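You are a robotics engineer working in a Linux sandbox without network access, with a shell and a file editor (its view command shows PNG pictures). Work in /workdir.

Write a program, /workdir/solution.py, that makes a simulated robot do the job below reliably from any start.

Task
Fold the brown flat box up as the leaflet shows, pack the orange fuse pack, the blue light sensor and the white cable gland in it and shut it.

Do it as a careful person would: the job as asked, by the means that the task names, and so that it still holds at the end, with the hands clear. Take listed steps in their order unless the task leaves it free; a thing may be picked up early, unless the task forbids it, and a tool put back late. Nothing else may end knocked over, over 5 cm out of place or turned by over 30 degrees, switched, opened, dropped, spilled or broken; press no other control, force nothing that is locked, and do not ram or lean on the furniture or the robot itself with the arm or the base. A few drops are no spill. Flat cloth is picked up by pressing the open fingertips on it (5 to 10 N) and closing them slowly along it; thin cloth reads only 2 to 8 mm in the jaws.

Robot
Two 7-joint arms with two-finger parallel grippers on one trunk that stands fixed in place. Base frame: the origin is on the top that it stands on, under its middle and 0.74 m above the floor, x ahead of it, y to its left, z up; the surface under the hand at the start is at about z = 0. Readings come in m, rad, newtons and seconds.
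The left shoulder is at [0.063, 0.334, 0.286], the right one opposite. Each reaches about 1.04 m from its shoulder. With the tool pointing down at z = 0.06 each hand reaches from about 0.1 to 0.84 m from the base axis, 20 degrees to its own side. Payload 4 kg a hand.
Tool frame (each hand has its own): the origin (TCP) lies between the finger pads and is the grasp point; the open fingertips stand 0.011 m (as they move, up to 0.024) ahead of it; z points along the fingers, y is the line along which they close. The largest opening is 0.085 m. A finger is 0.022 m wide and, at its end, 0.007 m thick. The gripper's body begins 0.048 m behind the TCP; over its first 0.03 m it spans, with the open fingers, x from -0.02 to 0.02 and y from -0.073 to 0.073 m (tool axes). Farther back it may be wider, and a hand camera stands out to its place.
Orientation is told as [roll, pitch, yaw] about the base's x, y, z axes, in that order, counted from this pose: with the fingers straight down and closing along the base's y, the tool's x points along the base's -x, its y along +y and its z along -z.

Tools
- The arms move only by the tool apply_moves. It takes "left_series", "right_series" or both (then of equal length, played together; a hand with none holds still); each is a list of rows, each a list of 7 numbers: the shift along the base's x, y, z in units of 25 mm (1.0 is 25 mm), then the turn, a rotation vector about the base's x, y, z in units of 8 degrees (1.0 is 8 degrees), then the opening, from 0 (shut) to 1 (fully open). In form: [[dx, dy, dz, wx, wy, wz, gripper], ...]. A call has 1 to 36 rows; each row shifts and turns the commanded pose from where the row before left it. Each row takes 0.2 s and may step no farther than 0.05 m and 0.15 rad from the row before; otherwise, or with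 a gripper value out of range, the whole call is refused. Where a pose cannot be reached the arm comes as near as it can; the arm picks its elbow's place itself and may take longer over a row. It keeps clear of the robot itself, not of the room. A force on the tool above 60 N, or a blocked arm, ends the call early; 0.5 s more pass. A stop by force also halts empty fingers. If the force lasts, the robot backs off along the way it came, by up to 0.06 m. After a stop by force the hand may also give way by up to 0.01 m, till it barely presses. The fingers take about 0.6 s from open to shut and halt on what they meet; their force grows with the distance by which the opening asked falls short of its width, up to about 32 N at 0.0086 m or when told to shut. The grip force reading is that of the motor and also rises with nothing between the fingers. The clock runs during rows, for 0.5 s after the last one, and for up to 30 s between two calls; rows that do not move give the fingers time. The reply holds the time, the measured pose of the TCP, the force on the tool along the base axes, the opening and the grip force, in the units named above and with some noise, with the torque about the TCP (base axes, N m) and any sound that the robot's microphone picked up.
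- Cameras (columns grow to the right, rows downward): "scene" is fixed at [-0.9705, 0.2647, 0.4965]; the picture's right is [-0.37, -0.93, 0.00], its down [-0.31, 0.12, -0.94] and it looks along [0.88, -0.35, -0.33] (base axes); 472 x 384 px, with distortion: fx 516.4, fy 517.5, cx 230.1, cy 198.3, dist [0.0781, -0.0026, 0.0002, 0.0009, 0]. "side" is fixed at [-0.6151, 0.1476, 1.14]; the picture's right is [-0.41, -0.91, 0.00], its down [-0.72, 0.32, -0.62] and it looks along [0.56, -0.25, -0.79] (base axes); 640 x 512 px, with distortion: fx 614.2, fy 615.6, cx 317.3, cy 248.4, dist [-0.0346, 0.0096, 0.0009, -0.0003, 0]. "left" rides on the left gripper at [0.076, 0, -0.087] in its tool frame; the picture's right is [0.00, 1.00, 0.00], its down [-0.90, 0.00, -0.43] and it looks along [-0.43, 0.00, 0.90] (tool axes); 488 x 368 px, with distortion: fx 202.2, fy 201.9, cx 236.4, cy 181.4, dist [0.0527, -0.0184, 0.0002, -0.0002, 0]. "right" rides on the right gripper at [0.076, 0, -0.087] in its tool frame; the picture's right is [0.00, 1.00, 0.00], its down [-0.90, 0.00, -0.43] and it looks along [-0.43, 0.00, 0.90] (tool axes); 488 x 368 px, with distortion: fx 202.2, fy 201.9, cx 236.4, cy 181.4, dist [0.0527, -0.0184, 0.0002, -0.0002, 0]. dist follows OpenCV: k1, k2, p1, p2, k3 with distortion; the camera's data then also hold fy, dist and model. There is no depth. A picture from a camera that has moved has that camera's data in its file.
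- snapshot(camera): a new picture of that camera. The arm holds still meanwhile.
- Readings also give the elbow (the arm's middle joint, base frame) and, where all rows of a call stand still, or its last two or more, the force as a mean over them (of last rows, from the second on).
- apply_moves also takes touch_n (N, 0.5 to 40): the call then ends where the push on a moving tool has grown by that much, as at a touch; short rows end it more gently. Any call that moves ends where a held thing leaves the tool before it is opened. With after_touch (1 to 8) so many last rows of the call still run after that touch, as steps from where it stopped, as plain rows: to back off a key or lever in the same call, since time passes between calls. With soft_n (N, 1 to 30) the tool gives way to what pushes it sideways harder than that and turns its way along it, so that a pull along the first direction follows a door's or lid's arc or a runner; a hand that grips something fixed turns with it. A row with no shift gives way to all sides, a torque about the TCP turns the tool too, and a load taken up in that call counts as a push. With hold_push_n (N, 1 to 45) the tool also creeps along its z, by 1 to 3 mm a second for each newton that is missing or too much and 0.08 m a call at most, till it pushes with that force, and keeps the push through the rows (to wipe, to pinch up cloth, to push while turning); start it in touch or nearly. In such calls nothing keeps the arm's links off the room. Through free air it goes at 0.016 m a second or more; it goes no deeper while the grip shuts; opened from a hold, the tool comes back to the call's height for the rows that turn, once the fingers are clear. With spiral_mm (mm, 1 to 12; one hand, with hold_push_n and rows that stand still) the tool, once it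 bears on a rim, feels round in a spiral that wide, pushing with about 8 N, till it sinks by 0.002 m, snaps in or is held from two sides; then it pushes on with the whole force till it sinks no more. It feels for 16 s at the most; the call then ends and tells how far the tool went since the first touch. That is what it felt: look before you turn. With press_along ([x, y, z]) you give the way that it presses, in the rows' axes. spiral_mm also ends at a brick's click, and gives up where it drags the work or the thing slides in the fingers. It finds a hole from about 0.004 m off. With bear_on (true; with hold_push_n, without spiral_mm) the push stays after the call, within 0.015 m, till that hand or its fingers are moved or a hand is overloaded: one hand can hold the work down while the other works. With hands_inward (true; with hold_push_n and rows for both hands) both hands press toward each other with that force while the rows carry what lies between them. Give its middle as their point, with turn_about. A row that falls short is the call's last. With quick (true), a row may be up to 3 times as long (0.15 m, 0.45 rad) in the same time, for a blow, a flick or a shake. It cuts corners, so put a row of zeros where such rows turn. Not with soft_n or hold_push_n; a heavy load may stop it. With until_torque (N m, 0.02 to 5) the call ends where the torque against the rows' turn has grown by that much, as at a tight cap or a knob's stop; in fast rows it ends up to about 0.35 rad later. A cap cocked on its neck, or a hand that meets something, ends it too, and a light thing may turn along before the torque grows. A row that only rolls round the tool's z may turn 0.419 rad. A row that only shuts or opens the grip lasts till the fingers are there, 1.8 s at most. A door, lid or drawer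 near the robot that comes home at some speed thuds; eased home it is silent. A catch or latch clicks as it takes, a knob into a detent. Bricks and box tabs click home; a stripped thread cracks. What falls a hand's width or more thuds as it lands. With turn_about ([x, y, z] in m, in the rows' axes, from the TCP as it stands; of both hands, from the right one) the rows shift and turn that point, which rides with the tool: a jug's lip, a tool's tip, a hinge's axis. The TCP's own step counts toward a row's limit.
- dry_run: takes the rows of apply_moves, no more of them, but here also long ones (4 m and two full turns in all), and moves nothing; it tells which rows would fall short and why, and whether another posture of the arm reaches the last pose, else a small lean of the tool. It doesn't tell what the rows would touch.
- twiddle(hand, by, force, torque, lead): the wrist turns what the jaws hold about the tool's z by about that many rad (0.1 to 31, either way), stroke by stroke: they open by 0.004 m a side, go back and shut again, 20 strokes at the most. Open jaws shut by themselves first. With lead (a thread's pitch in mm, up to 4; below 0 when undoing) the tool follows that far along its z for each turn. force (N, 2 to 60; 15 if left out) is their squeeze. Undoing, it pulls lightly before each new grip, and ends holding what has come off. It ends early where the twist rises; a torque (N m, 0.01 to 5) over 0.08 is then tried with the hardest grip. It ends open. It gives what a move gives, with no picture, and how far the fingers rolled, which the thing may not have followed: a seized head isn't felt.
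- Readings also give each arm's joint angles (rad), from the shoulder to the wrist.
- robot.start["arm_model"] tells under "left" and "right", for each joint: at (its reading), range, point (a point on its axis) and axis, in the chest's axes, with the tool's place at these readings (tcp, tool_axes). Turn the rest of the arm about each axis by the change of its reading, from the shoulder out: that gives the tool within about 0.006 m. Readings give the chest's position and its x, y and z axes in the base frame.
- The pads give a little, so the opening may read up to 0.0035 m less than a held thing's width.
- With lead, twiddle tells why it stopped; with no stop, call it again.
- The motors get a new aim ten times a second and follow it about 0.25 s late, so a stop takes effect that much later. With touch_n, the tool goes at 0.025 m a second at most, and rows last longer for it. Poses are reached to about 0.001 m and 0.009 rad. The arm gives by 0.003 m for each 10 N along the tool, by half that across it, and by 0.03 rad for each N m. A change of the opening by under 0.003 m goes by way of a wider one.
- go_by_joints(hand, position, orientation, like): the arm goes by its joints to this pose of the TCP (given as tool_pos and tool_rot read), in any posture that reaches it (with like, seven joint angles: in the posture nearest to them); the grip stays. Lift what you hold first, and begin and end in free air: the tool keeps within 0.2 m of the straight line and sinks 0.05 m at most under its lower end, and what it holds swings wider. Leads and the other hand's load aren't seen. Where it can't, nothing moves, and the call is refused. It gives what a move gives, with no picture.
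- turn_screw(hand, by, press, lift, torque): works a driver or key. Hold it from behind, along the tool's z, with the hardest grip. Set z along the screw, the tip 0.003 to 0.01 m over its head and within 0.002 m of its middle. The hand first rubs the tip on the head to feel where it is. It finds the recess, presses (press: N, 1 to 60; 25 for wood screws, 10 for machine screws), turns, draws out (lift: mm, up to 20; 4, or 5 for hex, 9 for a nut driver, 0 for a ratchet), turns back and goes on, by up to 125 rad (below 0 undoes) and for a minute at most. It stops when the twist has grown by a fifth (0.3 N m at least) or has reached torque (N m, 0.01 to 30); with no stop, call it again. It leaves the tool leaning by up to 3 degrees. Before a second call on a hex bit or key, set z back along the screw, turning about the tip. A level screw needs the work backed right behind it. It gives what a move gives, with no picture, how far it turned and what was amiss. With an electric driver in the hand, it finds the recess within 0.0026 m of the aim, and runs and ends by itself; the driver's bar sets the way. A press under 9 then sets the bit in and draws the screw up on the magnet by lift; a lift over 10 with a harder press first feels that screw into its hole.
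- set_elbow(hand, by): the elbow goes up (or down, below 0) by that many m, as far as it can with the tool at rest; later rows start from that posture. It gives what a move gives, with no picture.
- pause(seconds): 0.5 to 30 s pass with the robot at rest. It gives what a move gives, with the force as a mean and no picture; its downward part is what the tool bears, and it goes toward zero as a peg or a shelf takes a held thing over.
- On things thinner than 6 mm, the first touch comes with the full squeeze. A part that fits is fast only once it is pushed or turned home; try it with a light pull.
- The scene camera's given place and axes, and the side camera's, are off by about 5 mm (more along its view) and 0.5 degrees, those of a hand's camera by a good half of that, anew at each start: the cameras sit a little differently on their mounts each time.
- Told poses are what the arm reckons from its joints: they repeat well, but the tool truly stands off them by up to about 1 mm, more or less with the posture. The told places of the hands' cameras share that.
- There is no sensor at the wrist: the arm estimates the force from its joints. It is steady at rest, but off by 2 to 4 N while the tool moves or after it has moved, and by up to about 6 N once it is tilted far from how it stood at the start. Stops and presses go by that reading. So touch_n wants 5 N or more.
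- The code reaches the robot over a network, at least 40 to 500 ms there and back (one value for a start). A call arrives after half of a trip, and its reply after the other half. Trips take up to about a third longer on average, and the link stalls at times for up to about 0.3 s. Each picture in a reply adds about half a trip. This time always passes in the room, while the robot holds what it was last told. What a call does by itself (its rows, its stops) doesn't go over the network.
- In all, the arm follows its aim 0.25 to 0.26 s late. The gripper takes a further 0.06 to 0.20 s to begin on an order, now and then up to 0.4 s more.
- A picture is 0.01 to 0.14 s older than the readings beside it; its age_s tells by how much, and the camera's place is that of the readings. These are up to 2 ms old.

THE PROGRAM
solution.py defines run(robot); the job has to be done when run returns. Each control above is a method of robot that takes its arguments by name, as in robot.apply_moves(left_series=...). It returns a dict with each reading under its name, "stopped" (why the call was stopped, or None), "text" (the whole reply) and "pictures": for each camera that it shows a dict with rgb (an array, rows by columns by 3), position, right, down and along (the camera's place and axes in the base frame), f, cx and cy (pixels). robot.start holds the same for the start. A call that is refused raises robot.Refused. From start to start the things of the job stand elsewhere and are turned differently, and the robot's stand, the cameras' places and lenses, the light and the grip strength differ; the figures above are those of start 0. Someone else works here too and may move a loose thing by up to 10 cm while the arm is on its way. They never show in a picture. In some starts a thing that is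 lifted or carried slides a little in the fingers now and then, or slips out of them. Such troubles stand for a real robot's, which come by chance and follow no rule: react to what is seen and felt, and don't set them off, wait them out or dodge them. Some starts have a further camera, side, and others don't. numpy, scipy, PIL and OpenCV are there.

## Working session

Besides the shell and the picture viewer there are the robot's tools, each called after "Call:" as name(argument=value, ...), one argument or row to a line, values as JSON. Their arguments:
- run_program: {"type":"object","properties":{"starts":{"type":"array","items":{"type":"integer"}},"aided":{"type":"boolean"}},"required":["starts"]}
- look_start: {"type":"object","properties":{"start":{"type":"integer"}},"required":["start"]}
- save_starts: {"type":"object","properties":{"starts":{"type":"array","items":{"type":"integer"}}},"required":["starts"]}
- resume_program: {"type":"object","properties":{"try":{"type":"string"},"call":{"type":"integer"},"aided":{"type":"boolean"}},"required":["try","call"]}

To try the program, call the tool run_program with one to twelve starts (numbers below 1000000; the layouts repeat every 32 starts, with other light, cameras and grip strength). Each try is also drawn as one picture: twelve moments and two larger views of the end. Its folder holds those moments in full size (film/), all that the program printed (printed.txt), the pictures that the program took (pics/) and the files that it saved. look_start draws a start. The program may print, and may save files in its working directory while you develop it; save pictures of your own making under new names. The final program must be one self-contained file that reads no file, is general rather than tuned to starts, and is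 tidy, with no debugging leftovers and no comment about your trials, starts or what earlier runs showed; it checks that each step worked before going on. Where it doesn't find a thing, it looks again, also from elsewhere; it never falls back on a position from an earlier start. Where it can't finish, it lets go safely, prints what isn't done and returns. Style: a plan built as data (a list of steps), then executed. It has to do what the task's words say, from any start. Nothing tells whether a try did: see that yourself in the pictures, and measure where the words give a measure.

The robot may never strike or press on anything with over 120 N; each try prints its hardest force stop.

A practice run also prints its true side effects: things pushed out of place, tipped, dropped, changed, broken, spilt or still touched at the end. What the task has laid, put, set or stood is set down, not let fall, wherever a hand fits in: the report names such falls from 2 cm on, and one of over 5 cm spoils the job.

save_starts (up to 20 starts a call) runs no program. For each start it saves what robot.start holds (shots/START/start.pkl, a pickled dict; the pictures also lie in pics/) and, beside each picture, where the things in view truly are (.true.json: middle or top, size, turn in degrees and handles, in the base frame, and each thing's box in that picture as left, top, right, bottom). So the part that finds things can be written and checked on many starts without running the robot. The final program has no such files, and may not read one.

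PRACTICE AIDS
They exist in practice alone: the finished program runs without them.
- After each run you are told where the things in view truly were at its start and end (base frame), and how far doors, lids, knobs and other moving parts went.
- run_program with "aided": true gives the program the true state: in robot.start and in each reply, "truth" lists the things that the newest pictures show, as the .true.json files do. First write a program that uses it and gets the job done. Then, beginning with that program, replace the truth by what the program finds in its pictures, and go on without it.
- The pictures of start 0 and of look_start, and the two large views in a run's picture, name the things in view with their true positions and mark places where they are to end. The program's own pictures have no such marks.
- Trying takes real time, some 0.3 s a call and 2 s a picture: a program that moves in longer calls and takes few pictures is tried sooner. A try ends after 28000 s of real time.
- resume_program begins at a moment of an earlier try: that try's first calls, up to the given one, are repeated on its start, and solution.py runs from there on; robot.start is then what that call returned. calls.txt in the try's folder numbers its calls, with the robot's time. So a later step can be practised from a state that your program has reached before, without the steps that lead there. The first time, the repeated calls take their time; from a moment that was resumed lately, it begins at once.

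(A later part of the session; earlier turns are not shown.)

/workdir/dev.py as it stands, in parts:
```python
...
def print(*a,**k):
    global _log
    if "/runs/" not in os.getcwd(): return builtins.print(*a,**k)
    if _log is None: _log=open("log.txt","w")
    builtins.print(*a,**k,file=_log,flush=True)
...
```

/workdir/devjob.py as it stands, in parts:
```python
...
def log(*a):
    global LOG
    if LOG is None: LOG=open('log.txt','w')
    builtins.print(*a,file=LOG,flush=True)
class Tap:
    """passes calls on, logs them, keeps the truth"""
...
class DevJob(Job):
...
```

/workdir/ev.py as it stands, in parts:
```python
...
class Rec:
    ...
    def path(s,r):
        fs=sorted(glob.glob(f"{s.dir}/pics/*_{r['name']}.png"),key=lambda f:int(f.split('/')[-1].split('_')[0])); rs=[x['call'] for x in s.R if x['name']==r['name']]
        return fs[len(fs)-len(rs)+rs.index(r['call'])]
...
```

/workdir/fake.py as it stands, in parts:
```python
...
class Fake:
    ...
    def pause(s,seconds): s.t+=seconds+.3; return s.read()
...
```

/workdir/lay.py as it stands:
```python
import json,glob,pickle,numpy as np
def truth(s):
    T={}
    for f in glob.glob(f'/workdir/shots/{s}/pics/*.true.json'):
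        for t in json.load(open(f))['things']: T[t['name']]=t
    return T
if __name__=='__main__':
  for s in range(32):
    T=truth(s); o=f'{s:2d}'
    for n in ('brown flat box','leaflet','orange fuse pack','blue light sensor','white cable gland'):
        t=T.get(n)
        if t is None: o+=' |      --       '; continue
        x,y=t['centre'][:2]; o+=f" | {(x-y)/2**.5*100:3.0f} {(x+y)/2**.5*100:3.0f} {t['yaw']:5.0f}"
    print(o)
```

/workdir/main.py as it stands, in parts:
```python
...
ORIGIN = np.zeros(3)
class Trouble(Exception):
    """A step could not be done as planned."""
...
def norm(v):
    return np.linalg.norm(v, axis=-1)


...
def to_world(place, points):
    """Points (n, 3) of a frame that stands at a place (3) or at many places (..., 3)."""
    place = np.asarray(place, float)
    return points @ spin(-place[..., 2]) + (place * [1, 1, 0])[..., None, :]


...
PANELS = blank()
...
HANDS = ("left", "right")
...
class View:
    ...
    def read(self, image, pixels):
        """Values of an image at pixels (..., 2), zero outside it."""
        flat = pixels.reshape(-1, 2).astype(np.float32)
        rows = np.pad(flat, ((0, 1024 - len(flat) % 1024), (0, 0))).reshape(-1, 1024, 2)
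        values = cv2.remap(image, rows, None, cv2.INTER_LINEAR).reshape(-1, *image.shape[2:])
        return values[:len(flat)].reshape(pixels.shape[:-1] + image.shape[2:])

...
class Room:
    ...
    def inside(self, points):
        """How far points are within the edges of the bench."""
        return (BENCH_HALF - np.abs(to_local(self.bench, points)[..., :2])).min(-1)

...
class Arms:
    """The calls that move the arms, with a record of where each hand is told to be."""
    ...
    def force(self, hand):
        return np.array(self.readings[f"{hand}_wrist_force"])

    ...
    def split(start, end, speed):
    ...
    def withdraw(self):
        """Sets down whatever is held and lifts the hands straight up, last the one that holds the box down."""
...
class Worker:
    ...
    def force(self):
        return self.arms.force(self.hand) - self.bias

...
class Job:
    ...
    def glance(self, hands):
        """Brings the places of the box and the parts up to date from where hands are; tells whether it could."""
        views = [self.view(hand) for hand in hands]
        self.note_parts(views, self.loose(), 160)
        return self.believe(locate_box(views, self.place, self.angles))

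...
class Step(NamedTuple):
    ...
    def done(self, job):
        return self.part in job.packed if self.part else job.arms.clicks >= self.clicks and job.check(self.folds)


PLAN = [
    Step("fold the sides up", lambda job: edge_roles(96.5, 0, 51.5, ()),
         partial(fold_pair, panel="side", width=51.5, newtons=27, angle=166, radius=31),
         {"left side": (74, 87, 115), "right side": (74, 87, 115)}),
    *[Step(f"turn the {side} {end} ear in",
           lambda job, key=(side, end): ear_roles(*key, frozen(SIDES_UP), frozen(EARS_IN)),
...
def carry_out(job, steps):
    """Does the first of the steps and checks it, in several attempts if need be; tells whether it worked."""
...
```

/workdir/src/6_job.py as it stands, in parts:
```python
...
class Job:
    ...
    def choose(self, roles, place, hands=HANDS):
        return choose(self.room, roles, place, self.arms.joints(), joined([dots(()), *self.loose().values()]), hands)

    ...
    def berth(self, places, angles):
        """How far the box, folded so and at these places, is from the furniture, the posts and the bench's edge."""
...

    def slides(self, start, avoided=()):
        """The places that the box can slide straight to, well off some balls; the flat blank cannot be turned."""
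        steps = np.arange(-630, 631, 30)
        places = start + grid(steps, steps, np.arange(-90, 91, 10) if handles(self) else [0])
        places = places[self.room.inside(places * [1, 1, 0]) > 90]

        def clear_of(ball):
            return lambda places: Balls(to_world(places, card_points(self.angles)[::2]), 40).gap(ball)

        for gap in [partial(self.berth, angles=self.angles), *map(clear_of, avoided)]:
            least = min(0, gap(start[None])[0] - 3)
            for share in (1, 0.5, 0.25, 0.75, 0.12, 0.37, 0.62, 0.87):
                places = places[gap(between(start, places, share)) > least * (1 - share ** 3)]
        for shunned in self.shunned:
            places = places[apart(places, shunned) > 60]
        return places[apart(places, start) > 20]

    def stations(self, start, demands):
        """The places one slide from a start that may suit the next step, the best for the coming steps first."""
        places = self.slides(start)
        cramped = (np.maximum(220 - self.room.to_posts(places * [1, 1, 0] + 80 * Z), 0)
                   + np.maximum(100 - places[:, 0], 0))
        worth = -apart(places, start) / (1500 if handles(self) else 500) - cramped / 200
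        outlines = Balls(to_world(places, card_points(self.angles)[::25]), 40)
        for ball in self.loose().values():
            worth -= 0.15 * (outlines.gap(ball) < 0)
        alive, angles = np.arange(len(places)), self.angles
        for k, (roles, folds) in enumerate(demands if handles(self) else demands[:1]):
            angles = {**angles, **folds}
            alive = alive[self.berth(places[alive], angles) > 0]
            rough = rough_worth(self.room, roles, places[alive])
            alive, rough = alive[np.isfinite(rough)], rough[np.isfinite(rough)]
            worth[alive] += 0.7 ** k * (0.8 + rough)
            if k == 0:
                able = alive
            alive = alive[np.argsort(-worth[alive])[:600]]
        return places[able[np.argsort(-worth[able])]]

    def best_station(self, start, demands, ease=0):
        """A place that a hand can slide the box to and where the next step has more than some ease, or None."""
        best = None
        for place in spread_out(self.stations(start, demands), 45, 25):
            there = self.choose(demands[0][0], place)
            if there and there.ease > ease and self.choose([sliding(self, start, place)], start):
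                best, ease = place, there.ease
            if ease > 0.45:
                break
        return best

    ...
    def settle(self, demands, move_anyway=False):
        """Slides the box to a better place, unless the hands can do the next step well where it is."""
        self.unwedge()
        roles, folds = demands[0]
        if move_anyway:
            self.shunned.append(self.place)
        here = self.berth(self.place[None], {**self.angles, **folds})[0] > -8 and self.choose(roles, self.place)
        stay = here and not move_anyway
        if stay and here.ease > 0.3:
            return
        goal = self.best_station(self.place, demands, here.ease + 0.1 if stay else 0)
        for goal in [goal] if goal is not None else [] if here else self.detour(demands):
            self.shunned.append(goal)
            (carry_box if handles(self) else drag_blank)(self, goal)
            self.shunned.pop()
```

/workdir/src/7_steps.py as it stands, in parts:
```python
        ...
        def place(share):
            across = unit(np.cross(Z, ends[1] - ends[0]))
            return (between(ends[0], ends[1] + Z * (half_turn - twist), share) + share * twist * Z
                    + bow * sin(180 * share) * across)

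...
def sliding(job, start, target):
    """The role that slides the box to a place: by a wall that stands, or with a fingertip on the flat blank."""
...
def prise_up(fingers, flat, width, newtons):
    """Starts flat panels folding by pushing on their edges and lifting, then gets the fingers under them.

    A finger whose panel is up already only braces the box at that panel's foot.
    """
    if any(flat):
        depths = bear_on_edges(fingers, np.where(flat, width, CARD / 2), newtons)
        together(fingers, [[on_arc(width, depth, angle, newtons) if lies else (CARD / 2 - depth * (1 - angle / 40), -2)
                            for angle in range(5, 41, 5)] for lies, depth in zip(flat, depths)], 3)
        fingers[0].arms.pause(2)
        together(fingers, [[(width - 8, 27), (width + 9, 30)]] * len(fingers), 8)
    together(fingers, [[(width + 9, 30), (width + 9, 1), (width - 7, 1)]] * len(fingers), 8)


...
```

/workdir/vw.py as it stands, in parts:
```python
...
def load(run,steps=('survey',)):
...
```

Call:
run_program(
  starts=[182,181],
  aided=true,
)

```text
start 182: the program ran to its end; ended at 641 s after 302 calls; force stops 0; side effects: none; picture: runs/075_start182/film.png
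truly, at the start (base frame, m): brown flat box middle [0.212, -0.179, 0.002], turned -179.0 degrees; orange fuse pack middle [0.196, 0.08, 0.009], turned -15.0 degrees; brown flat box inside top [0.212, -0.181, 0.003], turned -179.0 degrees; blue light sensor middle [0.245, 0.247, 0.009], turned -128.0 degrees; white cable gland middle [0.145, 0.188, 0.01], turned 135.0 degrees; brown flat box left side middle [0.334, -0.178, 0.002], turned to 0.0 degrees (shut 90.0, open 0.0); brown flat box left back ear middle [0.335, -0.284, 0.002], turned to 0.0 degrees (shut 90.0, open 0.0); brown flat box left front ear middle [0.333, -0.07, 0.002], turned to -0.0 degrees (shut 90.0, open 0.0); brown flat box left lid wing middle [0.326, -0.39, 0.002], turned to 0.0 degrees (shut 90.0, open 0.0); brown flat box back wall middle [0.213, -0.286, 0.002], turned to -0.0 degrees (shut 90.0, open 0.0); brown flat box front wall middle [0.211, -0.072, 0.002], turned to -0.0 degrees (shut 90.0, open 0.0); brown flat box wall top middle [0.21, -0.043, 0.002], turned to -0.0 degrees (shut 90.0, open 0.0); brown flat box inner wall middle [0.21, -0.014, 0.002], turned to -0.0 degrees (shut 90.0, open 0.0); brown flat box lid middle [0.215, -0.388, 0.002], turned to 0.0 degrees (shut 90.0, open 0.0)
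truly, at the end (base frame, m): brown flat box middle [0.223, -0.015, 0.002], turned -179.0 degrees; orange fuse pack middle [0.252, 0.355, 0.009], turned -16.0 degrees; brown flat box inside top [0.223, -0.017, 0.003], turned -179.0 degrees; blue light sensor middle [0.185, 0.283, 0.009], turned -129.0 degrees; white cable gland middle [0.201, -0.691, 0.01], turned 139.0 degrees; brown flat box right lid wing middle [0.136, -0.229, 0.021], turned to 98.2 degrees (shut 90.0, open 0.0); brown flat box left lid wing middle [0.314, -0.227, 0.021], turned to 98.7 degrees (shut 90.0, open 0.0); brown flat box right back ear middle [0.156, -0.096, 0.027], turned to 85.7 degrees (shut 90.0, open 0.0); brown flat box lid middle [0.225, -0.225, 0.002], turned to 0.0 degrees (shut 90.0, open 0.0); brown flat box left back ear middle [0.291, -0.093, 0.027], turned to 89.1 degrees (shut 90.0, open 0.0); brown flat box back wall middle [0.224, -0.123, 0.002], turned to -0.0 degrees (shut 90.0, open 0.0); brown flat box lid flap middle [0.226, -0.322, 0.002], turned to 0.2 degrees (shut 90.0, open 0.0); brown flat box right side middle [0.126, -0.016, 0.027], turned to 90.3 degrees (shut 90.0, open 0.0); brown flat box left side middle [0.319, -0.014, 0.027], turned to 90.3 degrees (shut 90.0, open 0.0); brown flat box right front ear middle [0.155, 0.062, 0.027], turned to 89.6 degrees (shut 90.0, open 0.0); brown flat box wall top middle [0.222, 0.063, 0.053], turned to 87.3 degrees (shut 90.0, open 0.0)
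truly, parts that move: brown flat box left side turns from 90 (shut) to 0 (open) degrees: 0 at the start, 0 to 152 on the way, 90.3 at the end; brown flat box left back ear turns from 90 (shut) to 0 (open) degrees: 0 at the start, -40.9 to 154.6 on the way, 89.1 at the end; brown flat box left front ear turns from 90 (shut) to 0 (open) degrees: -0 at the start, -40.5 to 145.6 on the way, 89.6 at the end; brown flat box left lid wing turns from 90 (shut) to 0 (open) degrees: 0 at the start, 0 to 168.2 on the way, 98.7 at the end; brown flat box back wall turns from 90 (shut) to 0 (open) degrees: -0 at the start, -0.1 to 0.4 on the way, -0 at the end; brown flat box front wall turns from 90 (shut) to 0 (open) degrees: -0 at the start, -0 to 90.7 on the way, 89.4 at the end; brown flat box wall top turns from 90 (shut) to 0 (open) degrees: -0 at the start, -0 to 98.2 on the way, 87.3 at the end; brown flat box inner wall turns from 90 (shut) to 0 (open) degrees: -0 at the start, -0 to 108.6 on the way, 91.9 at the end

start 181: the program ran to its end; ended at 807 s after 403 calls; force stops 0; side effects: none; picture: runs/075_start181/film.png
truly, at the start (base frame, m): brown flat box middle [0.184, -0.015, 0.002], turned -177.0 degrees; orange fuse pack middle [0.264, 0.251, 0.009], turned -97.0 degrees; brown flat box inside top [0.184, -0.017, 0.003], turned -177.0 degrees; blue light sensor middle [0.311, 0.338, 0.009], turned -70.0 degrees; white cable gland middle [0.159, 0.192, 0.01], turned 142.0 degrees; brown flat box left side middle [0.306, -0.008, 0.002], turned to 0.0 degrees (shut 90.0, open 0.0); brown flat box left front ear middle [0.299, 0.1, 0.002], turned to -0.0 degrees (shut 90.0, open 0.0); brown flat box left back ear middle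 [0.312, -0.114, 0.002], turned to 0.0 degrees (shut 90.0, open 0.0); brown flat box front wall middle [0.177, 0.092, 0.002], turned to -0.0 degrees (shut 90.0, open 0.0); brown flat box wall top middle [0.176, 0.121, 0.002], turned to -0.0 degrees (shut 90.0, open 0.0); brown flat box inner wall middle [0.174, 0.149, 0.002], turned to -0.0 degrees (shut 90.0, open 0.0); brown flat box back wall middle [0.19, -0.122, 0.002], turned to -0.0 degrees (shut 90.0, open 0.0); brown flat box left lid wing middle [0.308, -0.22, 0.002], turned to 0.0 degrees (shut 90.0, open 0.0); brown flat box right side middle [0.062, -0.022, 0.002], turned to 0.0 degrees (shut 90.0, open 0.0); brown flat box lid middle [0.196, -0.224, 0.002], turned to 0.0 degrees (shut 90.0, open 0.0); brown flat box right front ear middle [0.056, 0.085, 0.002], turned to -0.0 degrees (shut 90.0, open 0.0)
truly, at the end (base frame, m): brown flat box middle [0.262, -0.063, 0.002], turned -153.0 degrees; orange fuse pack middle [0.217, 0.32, 0.009], turned -97.0 degrees; brown flat box inside top [0.263, -0.065, 0.003], turned -153.0 degrees; blue light sensor middle [0.311, 0.338, 0.009], turned -70.0 degrees; white cable gland middle [0.217, 0.435, 0.01], turned 137.0 degrees; brown flat box right side middle [0.176, -0.108, 0.027], turned to 89.7 degrees (shut 90.0, open 0.0); brown flat box right back ear middle [0.238, -0.164, 0.027], turned to 90.3 degrees (shut 90.0, open 0.0); brown flat box right lid wing middle [0.281, -0.293, 0.021], turned to 98.2 degrees (shut 90.0, open 0.0); brown flat box right front ear middle [0.166, -0.025, 0.027], turned to 89.6 degrees (shut 90.0, open 0.0); brown flat box back wall middle [0.311, -0.159, 0.002], turned to -0.0 degrees (shut 90.0, open 0.0); brown flat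 box lid middle [0.358, -0.249, 0.002], turned to 0.0 degrees (shut 90.0, open 0.0); brown flat box wall top middle [0.226, 0.006, 0.053], turned to 88.6 degrees (shut 90.0, open 0.0); brown flat box inner wall middle [0.228, 0.003, 0.028], turned to 90.6 degrees (shut 90.0, open 0.0); brown flat box left lid wing middle [0.439, -0.211, 0.021], turned to 97.6 degrees (shut 90.0, open 0.0); brown flat box front wall middle [0.224, 0.009, 0.027], turned to 89.4 degrees (shut 90.0, open 0.0); brown flat box left back ear middle [0.36, -0.103, 0.027], turned to 86.2 degrees (shut 90.0, open 0.0)
truly, parts that move: brown flat box left side turns from 90 (shut) to 0 (open) degrees: 0 at the start, 0 to 150.1 on the way, 89.3 at the end; brown flat box left front ear turns from 90 (shut) to 0 (open) degrees: -0 at the start, -33.8 to 147.7 on the way, 89.6 at the end; brown flat box left back ear turns from 90 (shut) to 0 (open) degrees: 0 at the start, -34.2 to 148.9 on the way, 86.2 at the end; brown flat box front wall turns from 90 (shut) to 0 (open) degrees: -0 at the start, -0.1 to 90.7 on the way, 89.4 at the end; brown flat box wall top turns from 90 (shut) to 0 (open) degrees: -0 at the start, -0 to 98.2 on the way, 88.6 at the end; brown flat box inner wall turns from 90 (shut) to 0 (open) degrees: -0 at the start, -0 to 108.3 on the way, 90.6 at the end; brown flat box back wall turns from 90 (shut) to 0 (open) degrees: -0 at the start, -0.8 to 0.8 on the way, -0 at the end; brown flat box left lid wing turns from 90 (shut) to 0 (open) degrees: 0 at the start, 0 to 166.8 on the way, 97.6 at the end
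roll the inner wall in and lock its tabs: not yet as it should be
roll the inner wall in and lock its tabs: not yet as it should be
```

```bash
cd /workdir && cp main_073.py solution.py; ./seg 075_start182 9 90 230
```

```text
== 9 fold the lid's wings call 277 t574 wall 930
 bring ease 0.38 box [180 153 180] [('r', 6, 0.11, 'z', [0.0, 0.21, -0.98], 'x', [-1.0, 0.0, 0.0]), ('l', 4, 0.26, 'z', [0.0, 0.42, -0.91], 'x', [1.0, 0.0, 0.0])]
 #278 t583 go_by r[-155.3 216.1 116 ] w0 F[-1 -1 -1]
 #279 t588 go_by l[-355.8 -111.2 259.7] w0 F[1 0 1]
 #280 t591 go_by l[ 21.8 120.7 116 ] w0 F[-0 1 0]
 #281 t593 go_by l[154.4 215.5 118.6] w0 F[-0 1 -1]
 fit True n94 sh0.70 d0.8 moved [-0.4 -0.2 -0.2] err [ 0.8 -1 -0.3]
 #284 t594 l[155.1 215 118.4] w0 F[-0 2 -0] r[-154.7 216.7 116.2] w0 F[-0 1 0]
 #285 t596 l[154.5 214.3 72.9] w0 F[-1 2 -2] r[-154.8 216.6 70.8] w0 F[-1 -0 -0]
 #286 t599 l[154.9 215.3 9.5] w0 F[-2 0 0] r[-154.4 216.6 7.2] w0 F[ 0 1 -1]
 #287 t600 l[146.8 213.9 1.5] w0 F[11 2 -1] r[-145.4 218.8 1.5] w0 F[-13 0 -2] X=229 Y=-17
 #288 t602 l[144.5 214.2 1.7] w0 F[21 -0 1] r[-147.7 216.3 3.2] w0 F[-23 1 -1] lw=3 X=226
 #289 t604 l[134.3 214.7 29 ] w0 F[18 -1 11] r[-136.4 217.8 28.8] w0 F[-19 0 9] lw=43 rw=41
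 #290 t607 pause (lF[16 -2 11]) (rF[-19 1 9])
 #291 t609 l[151 215.4 33.6] w0 F[-1 0 -0] r[-157.9 216.9 31.2] w0 F[0 1 0] lw=20 rw=19 X=228 yaw=180
 #292 t611 l[145.6 214 4.3] w0 F[6 1 2] r[-141.8 219.6 4.1] w0 F[-8 2 -0] lw=22 yaw=-179
 #293 t616 r[-63.6 219.6 11.7] w0 F[-2 1 1] lw=168 X=231
 #294 t621 pause 
 #295 t624 r[-108.7 220.7 45.5] w0 F[-1 2 -0] lw=99 X=234
 #296 t626 r[-105.6 220.5 3.7] w0 F[-8 0 -2] X=225 Y=-15
 #297 t630 l[ 62.5 217.4 13.8] w0 F[1 1 2] rw=166 X=223
 #298 t636 pause 
 #299 t638 l[110.3 216.2 47.5] w0 F[-1 1 -2] rw=98
 #300 t640 l[121.7 215.7 118.6] w0 F[-1 0 -1] r[-130.6 222.3 116.8] w0 F[-1 2 -1]
 hinges {'lw': (92, 98.7), 'rw': (97, 98.2)} lead 727
 hinges {'lw': (92, 98.7), 'rw': (97, 98.2)} lead 727
 fit True n149 sh0.90 d0.7 moved [-13.3 3.9 1.3] err [-1.5 -0.1 -0 ]
 check True
```

```bash
cd /workdir && awk '$1>=305 && $1<=346' runs/073_start182/calls.txt | awk '{printf "%s:%s:%s ", $1,$2,substr($4,1,5)}'; echo; sed -n '/^class Arms/,$p' src/5_robot.py; ls runs/075_start182/st
```

```text
305:633.4:snaps 306:641.0:go_by 307:641.1:snaps 308:652.2:go_by 309:654.8:go_by 310:656.0:apply 311:656.1:snaps 312:657.1:apply 313:658.3:apply 314:660.9:apply 315:662.1:apply 316:665.9:apply 317:667.0:apply 318:669.2:apply 319:669.3:snaps 320:670.9:apply 321:678.7:go_by 322:682.5:go_by 323:686.9:go_by 324:687.0:snaps 325:687.2:snaps 326:688.2:apply 327:689.4:apply 328:692.6:apply 329:694.4:apply 330:695.6:apply 331:698.2:apply 332:700.8:pause 333:702.6:apply 334:704.6:apply 335:709.2:apply 336:714.8:pause 337:717.2:apply 338:719.2:apply 339:723.8:apply 340:729.4:pause 341:731.8:apply 342:733.8:apply 343:733.9:snaps 344:734.1:snaps 345:736.2:go_by 346:738.1:go_by 
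class Arms:
    """The calls that move the arms, with a record of where each hand is told to be."""

    def __init__(self, robot):
        self.robot, self.readings = robot, robot.start
        self.aim = {hand: self.pose(hand) for hand in HANDS}
        self.carrying, self.holder, self.clicks = False, None, 0

    def pose(self, hand):
        axes = Rotation.from_euler("xyz", self.readings[f"{hand}_tool_rot"]).as_matrix() @ TOOL_DOWN
        return Pose(1000 * np.array(self.readings[f"{hand}_tool_pos"]), axes,
                    min(OPEN, 1000 * self.readings[f"{hand}_gripper_width"]))

    def force(self, hand):
        return np.array(self.readings[f"{hand}_wrist_force"])

    def joints(self):
        return {hand: np.array(self.readings[f"{hand}_joint angles"]) for hand in HANDS}

    def balls(self, hand):
        return body_balls(hand, self.joints()[hand], self.pose(hand).opening)

    def call(self, control, **arguments):
        try:
            self.readings = getattr(self.robot, control)(**arguments)
        except self.robot.Refused as refusal:
            raise Refusal(f"the robot refused: {refusal}") from None
        self.clicks += self.readings["text"].count("click")
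        stop = self.readings["stopped"] or ("out of reach" in self.readings["text"] and "a pose was out of reach")
        if stop:
            self.take_stock()
        return stop

    def take_stock(self):
        """Takes the hands to be told to be where they are."""
        self.aim = {hand: self.pose(hand)._replace(opening=self.aim[hand].opening) for hand in HANDS}

    def pause(self, seconds):
        self.call("pause", seconds=seconds)

    def move(self, paths, speed, **options):
        """Takes hands through their poses, in step with each other, at so many mm a row."""
        ahead = [{**self.aim, **dict(zip(paths, poses))} for poses in zip(*paths.values())]
        restarts = 0
        while ahead:
            ahead = [row for a, b in zip([self.aim] + ahead, ahead) for row in self.split(a, b, speed)]
            rows = ahead[:36]
            series = {f"{hand}_series": [self.row(a[hand], b[hand]) for a, b in zip([self.aim] + rows, rows)]
                      for hand in HANDS if hand in paths or restarts}
            stop = self.call("apply_moves", **series, **options)
            if not stop:
                self.aim, ahead = rows[-1], ahead[36:]
            elif "left the tool" in stop and not self.carrying and restarts < 6:
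                ahead, restarts = ahead[int(re.search(r"row (\d+)", stop)[1]) - 1:], restarts + 1
                self.aim = {hand: self.aim[hand]._replace(opening=ahead[0][hand].opening) for hand in HANDS}
            else:
                raise Trouble(stop)

    @staticmethod
    def split(start, end, speed):
        turns = {hand: rotvec(end[hand].axes @ start[hand].axes.T) for hand in HANDS}
        count = int(np.ceil(max(1, *[max(norm(end[hand].point - start[hand].point) / speed, norm(turns[hand]) / 0.13)
                                     for hand in HANDS]) - 1e-6))
        return [{hand: Pose(start[hand].point + share * (end[hand].point - start[hand].point),
                            cv2.Rodrigues(share * turns[hand])[0] @ start[hand].axes,
                            start[hand].opening + share * (end[hand].opening - start[hand].opening))
                 for hand in HANDS} for share in np.arange(1, count) / count] + [end]

    @staticmethod
    def row(start, end):
        """The opening goes by whole notches, since the gripper takes a smaller change by way of a wider opening."""
        return np.r_[(end.point - start.point) / 25, np.degrees(rotvec(end.axes @ start.axes.T)) / 8,
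                     np.round(np.clip(end.opening / OPEN, 0, 1) * NOTCHES) / NOTCHES].tolist()

    def travel(self, hand, posture):
        """Goes by the joints to a posture, in hops that stay near their straight lines."""
        start, route = self.joints()[hand], [posture]
        while route:
            _, _, tcp, axes, _ = links(hand, np.linspace(start, route[0], 9))
            if norm(tcp - np.linspace(tcp[0], tcp[-1], 9)).max() > 120 or tcp[:, 2].min() < tcp[::8, 2].min() - 25:
                route.insert(0, (start + route[0]) / 2)
                continue
            start = route.pop(0)
            stop = self.call("go_by_joints", hand=hand, position=(tcp[-1] / 1000).tolist(), like=start.tolist(),
                             orientation=Rotation.from_matrix(axes[-1] @ TOOL_DOWN).as_euler("xyz").tolist())
            if stop:
                raise Trouble(stop)
            self.aim = {**self.aim, hand: Pose(tcp[-1], axes[-1], self.aim[hand].opening)}

    def open_to(self, openings):
        paths = {hand: [self.aim[hand]._replace(opening=opening)] for hand, opening in openings.items()
                 if abs(opening - self.aim[hand].opening) > 0.5}
        if paths:
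            self.move(paths, 10)

    def to_height(self, hand, height, **options):
        """Takes a hand's fingertips straight up or down to a height, as far as they will go."""
        with suppress(Trouble):
            self.move({hand: [self.aim[hand].shifted(Z * (height - tip_of(self.aim[hand])[2]))]}, 10, **options)

    def withdraw(self):
        """Sets down whatever is held and lifts the hands straight up, last the one that holds the box down."""
        carrying, self.carrying = self.carrying, False
        for hand in sorted(HANDS, key=lambda hand: hand == self.holder):
            if self.aim[hand].opening < self.pose(hand).opening - 3:
                if carrying:
                    self.to_height(hand, 6, touch_n=7)
                with suppress(Trouble):
                    self.open_to({hand: min(OPEN, self.pose(hand).opening + 16)})
            if tip_of(self.pose(hand))[2] < 105:
                self.to_height(hand, 125)
        self.take_stock()


class Worker:
    """A hand at work in its chosen style, in a frame that stands at a place."""

    def __init__(self, arms, trial, place):
        self.arms, self.hand, self.style, self.place = arms, trial.hand, trial.style, place
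        self.hover = trial.role.keys[0]
        self.bias = ORIGIN

    def poses(self, path):
        return [self.style.pose(*coordinates).at(self.place) for coordinates in path]

    def go(self, *path, speed=6, **options):
        self.arms.move({self.hand: self.poses(path)}, speed, **options)

    def feel(self, *path):
        """Goes through air that ought to be free, and stops if it is not."""
        self.go(*path, **FEELING)

    def opening(self):
        return self.arms.pose(self.hand).opening

    def tare(self):
        self.bias = self.arms.force(self.hand)

    def force(self):
        return self.arms.force(self.hand) - self.bias

    def give(self):
        """How far the hand stands off from where it is told to be."""
        return self.arms.pose(self.hand).point - self.arms.aim[self.hand].point

    def way(self, start, end):
        """The direction from one set of coordinates to another."""
        a, b = self.poses([start, end])
        return unit(b.point - a.point)

    def press(self, newtons):
        """Bears straight down with a force, short of blocking a soft arm; the hand has to be in touch or nearly."""
        for _ in range(7):
            force, give = self.force(), self.give()[2]
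            miss = Z * newtons - force
            if (miss[2] < 0.1 * newtons or give > MOST_GIVE - 2) and np.abs(miss[:2]).max() < 4 and miss[2] > -4:
                return
            if tip_of(self.arms.pose(self.hand))[2] < -4:
                break
            softness = np.clip(give / force[2], 0.3, 1.1) if force[2] > 5 else 0.35
            step = -miss * [0.45, 0.45, 0] - Z * min(miss[2] * softness, MOST_GIVE - give)
            self.arms.move({self.hand: [self.arms.aim[self.hand].shifted(step * min(1, 14 / norm(step)))]}, 4)
        if self.force()[2] < 0.6 * newtons:
            raise Trouble("the hand finds nothing firm to press on")


def together(workers, paths, speed, **options):
    workers[0].arms.move({worker.hand: worker.poses(path) for worker, path in zip(workers, paths)}, speed, **options)
138.pkl
15.pkl
159.pkl
185.pkl
224.pkl
267.pkl
275.pkl
277.pkl
66.pkl
88.pkl
```

```bash
cd /workdir && cat > solution.py <<'E'
import sys; sys.path.insert(0,'/workdir')
from devjob import *
def run(robot):
    main.print=lambda *a: log('>>',*a)
    tap=Tap(robot); S=pickle.load(open('/workdir/runs/075_start182/st/277.pkl','rb'))
    job=DevJob.__new__(DevJob); job.__dict__.update(S['job']); job.robot=tap; job.arms=Arms(tap); tap.job=job; job.record=[]; job.step='x'
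    job.arms.clicks=2; job.parts={}; job.place=np.array([228.,150,204])
    job.glance(HANDS); log('== 9 wings')
    step=PLAN[9]
    try: step.act(job,step.roles(job))
    except Trouble as t: log(t)
    step.done(job); log('== end')
E
cp solution.py res182.py
```

```text
(no output)
```

Call:
resume_program(
  try="073_start182",
  call=323,
  aided=true,
)

```text
start 182: the program ran to its end; ended at 740 s after 28 calls; force stops 0; side effects: none; picture: runs/076_start182/film.png
truly, at the start (base frame, m): brown flat box middle [0.212, -0.179, 0.002], turned -179.0 degrees; orange fuse pack middle [0.196, 0.08, 0.009], turned -15.0 degrees; brown flat box inside top [0.212, -0.181, 0.003], turned -179.0 degrees; blue light sensor middle [0.245, 0.247, 0.009], turned -128.0 degrees; white cable gland middle [0.145, 0.188, 0.01], turned 135.0 degrees; brown flat box left side middle [0.334, -0.178, 0.002], turned to 0.0 degrees (shut 90.0, open 0.0); brown flat box left back ear middle [0.335, -0.284, 0.002], turned to 0.0 degrees (shut 90.0, open 0.0); brown flat box left front ear middle [0.333, -0.07, 0.002], turned to -0.0 degrees (shut 90.0, open 0.0); brown flat box left lid wing middle [0.326, -0.39, 0.002], turned to 0.0 degrees (shut 90.0, open 0.0); brown flat box back wall middle [0.213, -0.286, 0.002], turned to -0.0 degrees (shut 90.0, open 0.0); brown flat box front wall middle [0.211, -0.072, 0.002], turned to -0.0 degrees (shut 90.0, open 0.0); brown flat box wall top middle [0.21, -0.043, 0.002], turned to -0.0 degrees (shut 90.0, open 0.0); brown flat box inner wall middle [0.21, -0.014, 0.002], turned to -0.0 degrees (shut 90.0, open 0.0); brown flat box lid middle [0.215, -0.388, 0.002], turned to 0.0 degrees (shut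 90.0, open 0.0)
truly, at the end (base frame, m): brown flat box middle [0.243, 0.148, 0.003], turned -153.0 degrees; orange fuse pack middle [0.282, 0.353, 0.009], turned -15.0 degrees; brown flat box inside top [0.244, 0.146, 0.005], turned -153.0 degrees; blue light sensor middle [0.248, -0.694, 0.009], turned -129.0 degrees; white cable gland middle [0.195, 0.291, 0.01], turned 137.0 degrees; brown flat box left lid wing middle [0.437, 0.008, 0.012], turned to 33.1 degrees (shut 90.0, open 0.0); brown flat box lid middle [0.338, -0.039, 0.003], turned to 0.1 degrees (shut 90.0, open 0.0); brown flat box left back ear middle [0.339, 0.109, 0.027], turned to 91.0 degrees (shut 90.0, open 0.0); brown flat box lid flap middle [0.383, -0.125, 0.003], turned to 0.1 degrees (shut 90.0, open 0.0); brown flat box back wall middle [0.292, 0.052, 0.003], turned to -0.1 degrees (shut 90.0, open 0.0); brown flat box right back ear middle [0.219, 0.048, 0.03], turned to 90.5 degrees (shut 90.0, open 0.0); brown flat box left side middle [0.329, 0.192, 0.027], turned to 91.4 degrees (shut 90.0, open 0.0); brown flat box right lid wing middle [0.241, -0.092, 0.003], turned to -5.9 degrees (shut 90.0, open 0.0); brown flat box right side middle [0.158, 0.104, 0.031], turned to 90.4 degrees (shut 90.0, open 0.0); brown flat box wall top middle [0.209, 0.218, 0.054], turned to 90.5 degrees (shut 90.0, open 0.0); brown flat box left front ear middle [0.268, 0.248, 0.027], turned to 89.6 degrees (shut 90.0, open 0.0)
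truly, parts that move: brown flat box left side turns from 90 (shut) to 0 (open) degrees: 0 at the start, 0 to 151.5 on the way, 91.4 at the end; brown flat box left back ear turns from 90 (shut) to 0 (open) degrees: 0 at the start, -39.2 to 156.4 on the way, 91 at the end; brown flat box left front ear turns from 90 (shut) to 0 (open) degrees: -0 at the start, -38.8 to 146.1 on the way, 89.6 at the end; brown flat box left lid wing turns from 90 (shut) to 0 (open) degrees: 0 at the start, 0 to 39.5 on the way, 33.1 at the end; brown flat box back wall turns from 90 (shut) to 0 (open) degrees: -0 at the start, -1.6 to 0.5 on the way, -0.1 at the end; brown flat box front wall turns from 90 (shut) to 0 (open) degrees: -0 at the start, -0.1 to 91.6 on the way, 89.4 at the end; brown flat box wall top turns from 90 (shut) to 0 (open) degrees: -0 at the start, -0 to 98.3 on the way, 90.5 at the end; brown flat box inner wall turns from 90 (shut) to 0 (open) degrees: -0 at the start, -0 to 107.8 on the way, 88.7 at the end
```

```bash
cd /workdir && cp main_073.py solution.py; cut -c1-220 $(ls -d runs/* | tail -1)/log.txt
```

```text
   #1 t0 snaps left ls=91 lfe=90 lbe=91 rs=90 rfe=90 rbe=90 X=221 Y=135 yaw=-152
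   #2 t0 snaps right
  fit True n202 sh0.79 d0.5 moved [ -7.  -15.2   3.6] err [-0.  -0.2 -0.4]
== 9 wings
  bring ease 1.00 box [  61.  252. -152.] [('r', 9, 0.17, 'z', [0.0, -0.42, -0.91], 'x', [-1.0, 0.0, 0.0]), ('l', 0, 0.0, 'z', [0.0, 0.0, -1.0], 'x', [1.0, 0.0, 0.0])]
   #3 t688 go_by  r[-154.3  216.5  118.1] w0 F[ 1. -1. -0.]
   #4 t689 go_by  l[156.5 214.4 114.6] w0 F[ 0.  1. -2.]
   #5 t689 snaps right
   #6 t689 snaps left
  fit True n205 sh0.79 d0.5 moved [-0.3 -0.1  0. ] err [-0.3 -0.3 -0.3]
   #7 t690 apply  l[156.4 214.6 115.3] w0 F[ 2.  2. -1.] r[-154.1  216.2  118.1] w0 F[ 1. -1.  1.]
   #8 t692 apply  l[156.3 214.2  69.7] w0 F[-1.  1. -1.] r[-153.8  216.4   72.2] w0 F[-1.  1.  1.]
   #9 t695 apply  l[156.9 214.3   6.3] w0 F[-1. -1.  0.] r[-153.4  216.5    9.2] w0 F[1. 2. 1.]
   #10 t697 apply  l[144.8 217.1  -0.2] w0 F[15.  1.  0.] r[-147.2  214.3    4.1] w0 F[-10.  -0.  -1.]
   #11 t698 apply  l[147.6 214.8  -0. ] w0 F[22.  3. -1.] r[-143.9  215.5    6.8] w0 F[-22.  -0.   1.] lw=7 X=226
   #12 t700 apply  l[149.1 211.4  21.7] w0 F[ 0.  1. -1.] r[-90.4 216.3  23.9] w0 F[ 1. -1.  0.] lw=40 rw=-6 X=243 Y=145
   #13 t703 pause 
   #14 t705 apply  l[182.3 209.5  30.2] w0 F[ 0.  0. -1.] r[-125.2  215.9   32.3] w0 F[ 0. -1.  0.] lw=38
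   #15 t707 apply  l[167.9 209.    1.9] w0 F[ 0.  1. -1.] r[-107.6  214.2    3.8] w0 F[ 0. -0.  0.] lw=33 X=245 tilt=10
   #16 t711 apply  r[-36.1 213.1  11.8] w0 F[-0.  1. -0.] iw=89 tilt=1
   #17 t717 pause 
   #18 t719 apply  r[-85.  214.5  46.1] w0 F[ 2. -1.  1.]
   #19 t721 apply  r[-74.9 215.6   5.1] w0 F[1. 0. 1.] X=243 Y=148
   #20 t726 apply  l[ 88.3 218.4   9.2] w0 F[ 0.  1. -2.]
   #21 t732 pause 
   #22 t734 apply  l[137.4 218.3  44.1] w0 F[-1.  1. -1.]
   #23 t736 apply  l[148.5 218.8 115.7] w0 F[-1.  1. -2.] r[-103.   215.4  118.1] w0 F[ 0. -1. -1.]
   #24 t736 snaps left
   #25 t736 snaps right
  hinges {'lw': (36, 33.1), 'rw': (0, -5.9)} lead 1261
  hinges {'lw': (36, 33.1), 'rw': (2, -5.9)} lead 1167
  fit True n224 sh0.83 d0.5 moved [24.5 13.2 -0.6] err [ 2.2 -0.1  0. ]
  bring ease 1.00 box [  69.  278. -153.] [('l', 76, 0.01, 'z', [0.0, 0.0, -1.0], 'x', [-0.5, -0.9, 0.0])]
   #26 t738 go_by  r[-144.4  224.   145.6] w0 F[ 2. -0.  1.] wt=90
   #27 t740 go_by  l[  0.8 193.7 239.1] w0 F[-1.  0. -0.]
   #28 t740 snaps left
  hinges {'lw': (34, 33.1), 'rw': (-4, -5.9)} lead 1104
  hinges {'lw': (34, 33.1), 'rw': (-4, -5.9)} lead 1104
  fit True n422 sh0.90 d0.3 moved [-0.3  0.2 -0.3] err [ 1.9  0.1 -0.3]
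  check False
== end
```

```bash
cd /workdir && cat > dforce.py <<'E'
import glob,re,numpy as np,collections
R=collections.defaultdict(list)
for f in sorted(glob.glob('runs/06[3-9]*/log.txt')+glob.glob('runs/07*/log.txt')):
    t=open(f).read(); run=f.split('/')[1]
    for name in ("fold the sides up","crease the front","fold the lid's wings","fold the lid's flap"):
        m=re.search(r"== \d+ "+name+r".*?(?=\n== )",t,re.S)
        if not m: continue
        for k,att in enumerate(re.split(r"\n  check (?=True|False)",m[0])[:-1]):
            ok=re.split(r"\n  check (?=True|False)",m[0])[k+1].startswith('True')
            L=att.split('\n'); P=[i for i,l in enumerate(L) if ' pause ' in l]
            if not P: continue
            def F(l): return [round(float(np.linalg.norm(np.array(x.split(),float)))) for x in re.findall(r" F\[(.*?)\]",l)]
            R[name,ok].append((F(L[P[0]-2]),F(L[P[0]-1]),run,k))
for (name,ok),v in sorted(R.items()):
    if ok:
        v.sort(key=lambda x:max(x[1] or [99])); print(name,ok,len(v),'lowest after arc',v[:5]); v.sort(key=lambda x:max(x[0] or [99])); print('    lowest before',v[:3])
    else: print(name,ok,v)
E
python3 dforce.py
```

```text
crease the front False [([16], [13], '063_start21', 0), ([2], [2], '063_start21', 1), ([1], [2], '063_start21', 2), ([1], [2], '063_start21', 3), ([2], [1], '063_start21', 4), ([20], [22], '071_start101', 0)]
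crease the front True 34 lowest after arc [([2], [1], '071_start101', 1), ([18], [11], '066_start32', 0), ([18], [11], '075_start182', 0), ([18], [12], '063_start22', 0), ([17], [12], '063_start4', 0)]
    lowest before [([2], [1], '071_start101', 1), ([15], [13], '063_start16', 0), ([16], [14], '071_start117', 0)]
fold the lid's flap True 31 lowest after arc [([17], [13], '066_start63', 0), ([18], [14], '063_start13', 0), ([18], [15], '063_start16', 0), ([18], [15], '063_start19', 0), ([17], [15], '063_start22', 0)]
    lowest before [([16], [16], '071_start101', 0), ([16], [17], '071_start159', 0), ([17], [13], '066_start63', 0)]
fold the lid's wings False [([26, 23], [20, 18], '063_start19', 0), ([26, 23], [28, 22], '063_start4', 0), ([25, 26], [5, 4], '066_start43', 0), ([24, 23], [6, 4], '066_start43', 1), ([2, 2], [3], '066_start43', 2), ([2, 2], [6], '066_start43', 3), ([1, 1], [3], '066_start43', 4)]
fold the lid's wings True 34 lowest after arc [([1, 1], [2], '063_start19', 1), ([1, 1], [2], '063_start4', 1), ([24, 21], [21, 17], '063_start13', 0), ([26, 23], [21, 18], '075_start181', 0), ([21, 23], [21, 21], '075_start182', 0)]
    lowest before [([1, 1], [2], '063_start19', 1), ([1, 1], [2], '063_start4', 1), ([21, 23], [21, 21], '075_start182', 0)]
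fold the sides up True 35 lowest after arc [([25, 25], [21, 17], '071_start90', 0), ([29, 28], [25, 26], '063_start1', 0), ([27, 26], [25, 26], '066_start41', 0), ([25, 24], [26, 26], '071_start133', 0), ([26, 27], [25, 26], '075_start182', 0)]
    lowest before [([25, 25], [21, 17], '071_start90', 0), ([25, 24], [26, 26], '071_start133', 0), ([24, 25], [27, 25], '063_start8', 0)]
```

```bash
cd /workdir && python3 - <<'E'
p='src/6_job.py'; s=open(p).read()
def rep(a,b,n=1):
    global s
    assert s.count(a)==n,(a,s.count(a)); s=s.replace(a,b)
rep('''    def slides(self, start, avoided=()):''','''    def footing(self, places, folds):
        """1 where the creases to be folded lie on the bench, less where the card could give way over its edge."""
        creases = np.array([ORIGIN] + [PANELS[name].corners[:2].mean(0) for name in folds])
        return 1 / (1 + np.maximum(15 - self.room.inside(to_world(places, creases)).min(-1), 0) / 20)

    def ease_at(self, place, roles, folds):
        """How well a step can be done with the box at a place: 0 where not at all, 1 at best."""
        choice = self.berth(place[None], {**self.angles, **folds})[0] > -8 and self.choose(roles, place)
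        return choice.ease * self.footing(place, folds) if choice else 0

    def slides(self, start, avoided=()):''')
rep("worth[alive] += 0.7 ** k * (0.8 + rough)","worth[alive] += 0.7 ** k * (0.8 + rough) * self.footing(places[alive], folds)")
rep('''            there = self.choose(demands[0][0], place)
            if there and there.ease > ease and self.choose([sliding(self, start, place)], start):
                best, ease = place, there.ease
''','''            there = self.ease_at(place, *demands[0])
            if there > ease and self.choose([sliding(self, start, place)], start):
                best, ease = place, there
''')
rep('''        roles, folds = demands[0]
        if move_anyway:
            self.shunned.append(self.place)
        here = self.berth(self.place[None], {**self.angles, **folds})[0] > -8 and self.choose(roles, self.place)
        stay = here and not move_anyway
        if stay and here.ease > 0.3:
            return
        goal = self.best_station(self.place, demands, here.ease + 0.1 if stay else 0)
''','''        if move_anyway:
            self.shunned.append(self.place)
        here = self.ease_at(self.place, *demands[0])
        stay = here and not move_anyway
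        if stay and here > 0.3:
            return
        goal = self.best_station(self.place, demands, here + 0.1 if stay else 0)
''')
open(p,'w').write(s)
p='src/7_steps.py'; s=open(p).read()
rep('''        fingers[0].arms.pause(2)
''','''        fingers[0].arms.pause(2)
        if max(norm(finger.force()) for finger in fingers) < 8:
            raise Trouble("the fingers have slipped off the card's edge")
''')
open(p,'w').write(s)
s=open('res182.py').read()
s=s.replace("step.done(job); log('== end')","job.arms.withdraw(); step.done(job); log('== 9 again'); job.parts={'white cable gland':np.array([195.,291,137]),'orange fuse pack':np.array([282.,353,-15]),'blue light sensor':np.array([248.,-694,-129])}\n    log(carry_out(job,PLAN[9:])); log('== end')")
open('res182b.py','w').write(s)
E
./build; cp res182b.py solution.py; (nohup python3 fake.py 22 21 5 8 31 > f_a.txt 2>&1 &)
```

```text
(no output)
```

Call:
resume_program(
  try="073_start182",
  call=323,
  aided=true,
)

```text
start 182: the program ran to its end; ended at 1503 s after 368 calls; force stops 1, the hardest at 71 N; side effects: none; picture: runs/077_start182/film.png
truly, at the start (base frame, m): brown flat box middle [0.212, -0.179, 0.002], turned -179.0 degrees; orange fuse pack middle [0.196, 0.08, 0.009], turned -15.0 degrees; brown flat box inside top [0.212, -0.181, 0.003], turned -179.0 degrees; blue light sensor middle [0.245, 0.247, 0.009], turned -128.0 degrees; white cable gland middle [0.145, 0.188, 0.01], turned 135.0 degrees; brown flat box left side middle [0.334, -0.178, 0.002], turned to 0.0 degrees (shut 90.0, open 0.0); brown flat box left back ear middle [0.335, -0.284, 0.002], turned to 0.0 degrees (shut 90.0, open 0.0); brown flat box left front ear middle [0.333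, -0.07, 0.002], turned to -0.0 degrees (shut 90.0, open 0.0); brown flat box left lid wing middle [0.326, -0.39, 0.002], turned to 0.0 degrees (shut 90.0, open 0.0); brown flat box back wall middle [0.213, -0.286, 0.002], turned to -0.0 degrees (shut 90.0, open 0.0); brown flat box front wall middle [0.211, -0.072, 0.002], turned to -0.0 degrees (shut 90.0, open 0.0); brown flat box wall top middle [0.21, -0.043, 0.002], turned to -0.0 degrees (shut 90.0, open 0.0); brown flat box inner wall middle [0.21, -0.014, 0.002], turned to -0.0 degrees (shut 90.0, open 0.0); brown flat box lid middle [0.215, -0.388, 0.002], turned to 0.0 degrees (shut 90.0, open 0.0)
truly, at the end (base frame, m): brown flat box middle [0.223, 0.033, 0.015], turned 174.0 degrees; orange fuse pack middle [0.282, 0.353, 0.009], turned -15.0 degrees; brown flat box inside top [0.223, 0.031, 0.017], turned 174.0 degrees; blue light sensor middle [0.248, -0.694, 0.009], turned -129.0 degrees; white cable gland middle [0.231, -0.461, 0.01], turned 137.0 degrees; brown flat box left lid wing middle [0.288, -0.188, 0.022], turned to 103.6 degrees (shut 90.0, open 0.0); brown flat box left back ear middle [0.284, -0.052, 0.03], turned to 90.4 degrees (shut 90.0, open 0.0); brown flat box lid middle [0.2, -0.175, 0.015], turned to 0.1 degrees (shut 90.0, open 0.0); brown flat box lid flap middle [0.189, -0.272, 0.015], turned to 0.2 degrees (shut 90.0, open 0.0); brown flat box back wall middle [0.211, -0.074, 0.015], turned to -0.2 degrees (shut 90.0, open 0.0); brown flat box left side middle [0.321, 0.022, 0.027], turned to 91.3 degrees (shut 90.0, open 0.0); brown flat box right back ear middle [0.151, -0.038, 0.05], turned to 89.8 degrees (shut 90.0, open 0.0); brown flat box right lid wing middle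 [0.094, -0.167, 0.016], turned to -46.4 degrees (shut 90.0, open 0.0); brown flat box right side middle [0.131, 0.043, 0.054], turned to 90.1 degrees (shut 90.0, open 0.0); brown flat box wall top middle [0.238, 0.11, 0.066], turned to 88.4 degrees (shut 90.0, open 0.0); brown flat box inner wall middle [0.235, 0.107, 0.041], turned to 90.8 degrees (shut 90.0, open 0.0)
truly, parts that move: brown flat box left side turns from 90 (shut) to 0 (open) degrees: 0 at the start, 0 to 91.5 on the way, 91.3 at the end; brown flat box left back ear turns from 90 (shut) to 0 (open) degrees: 0 at the start, 0 to 91 on the way, 90.4 at the end; brown flat box left front ear turns from 90 (shut) to 0 (open) degrees: -0 at the start, -0 to 89.6 on the way, 89.6 at the end; brown flat box left lid wing turns from 90 (shut) to 0 (open) degrees: 0 at the start, 0 to 172 on the way, 103.6 at the end; brown flat box back wall turns from 90 (shut) to 0 (open) degrees: -0 at the start, -3 to 5.2 on the way, -0.2 at the end; brown flat box front wall turns from 90 (shut) to 0 (open) degrees: -0 at the start, -0 to 89.7 on the way, 89.4 at the end; brown flat box wall top turns from 90 (shut) to 0 (open) degrees: -0 at the start, -0 to 90.7 on the way, 88.4 at the end; brown flat box inner wall turns from 90 (shut) to 0 (open) degrees: -0 at the start, -0 to 91.4 on the way, 90.8 at the end
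```

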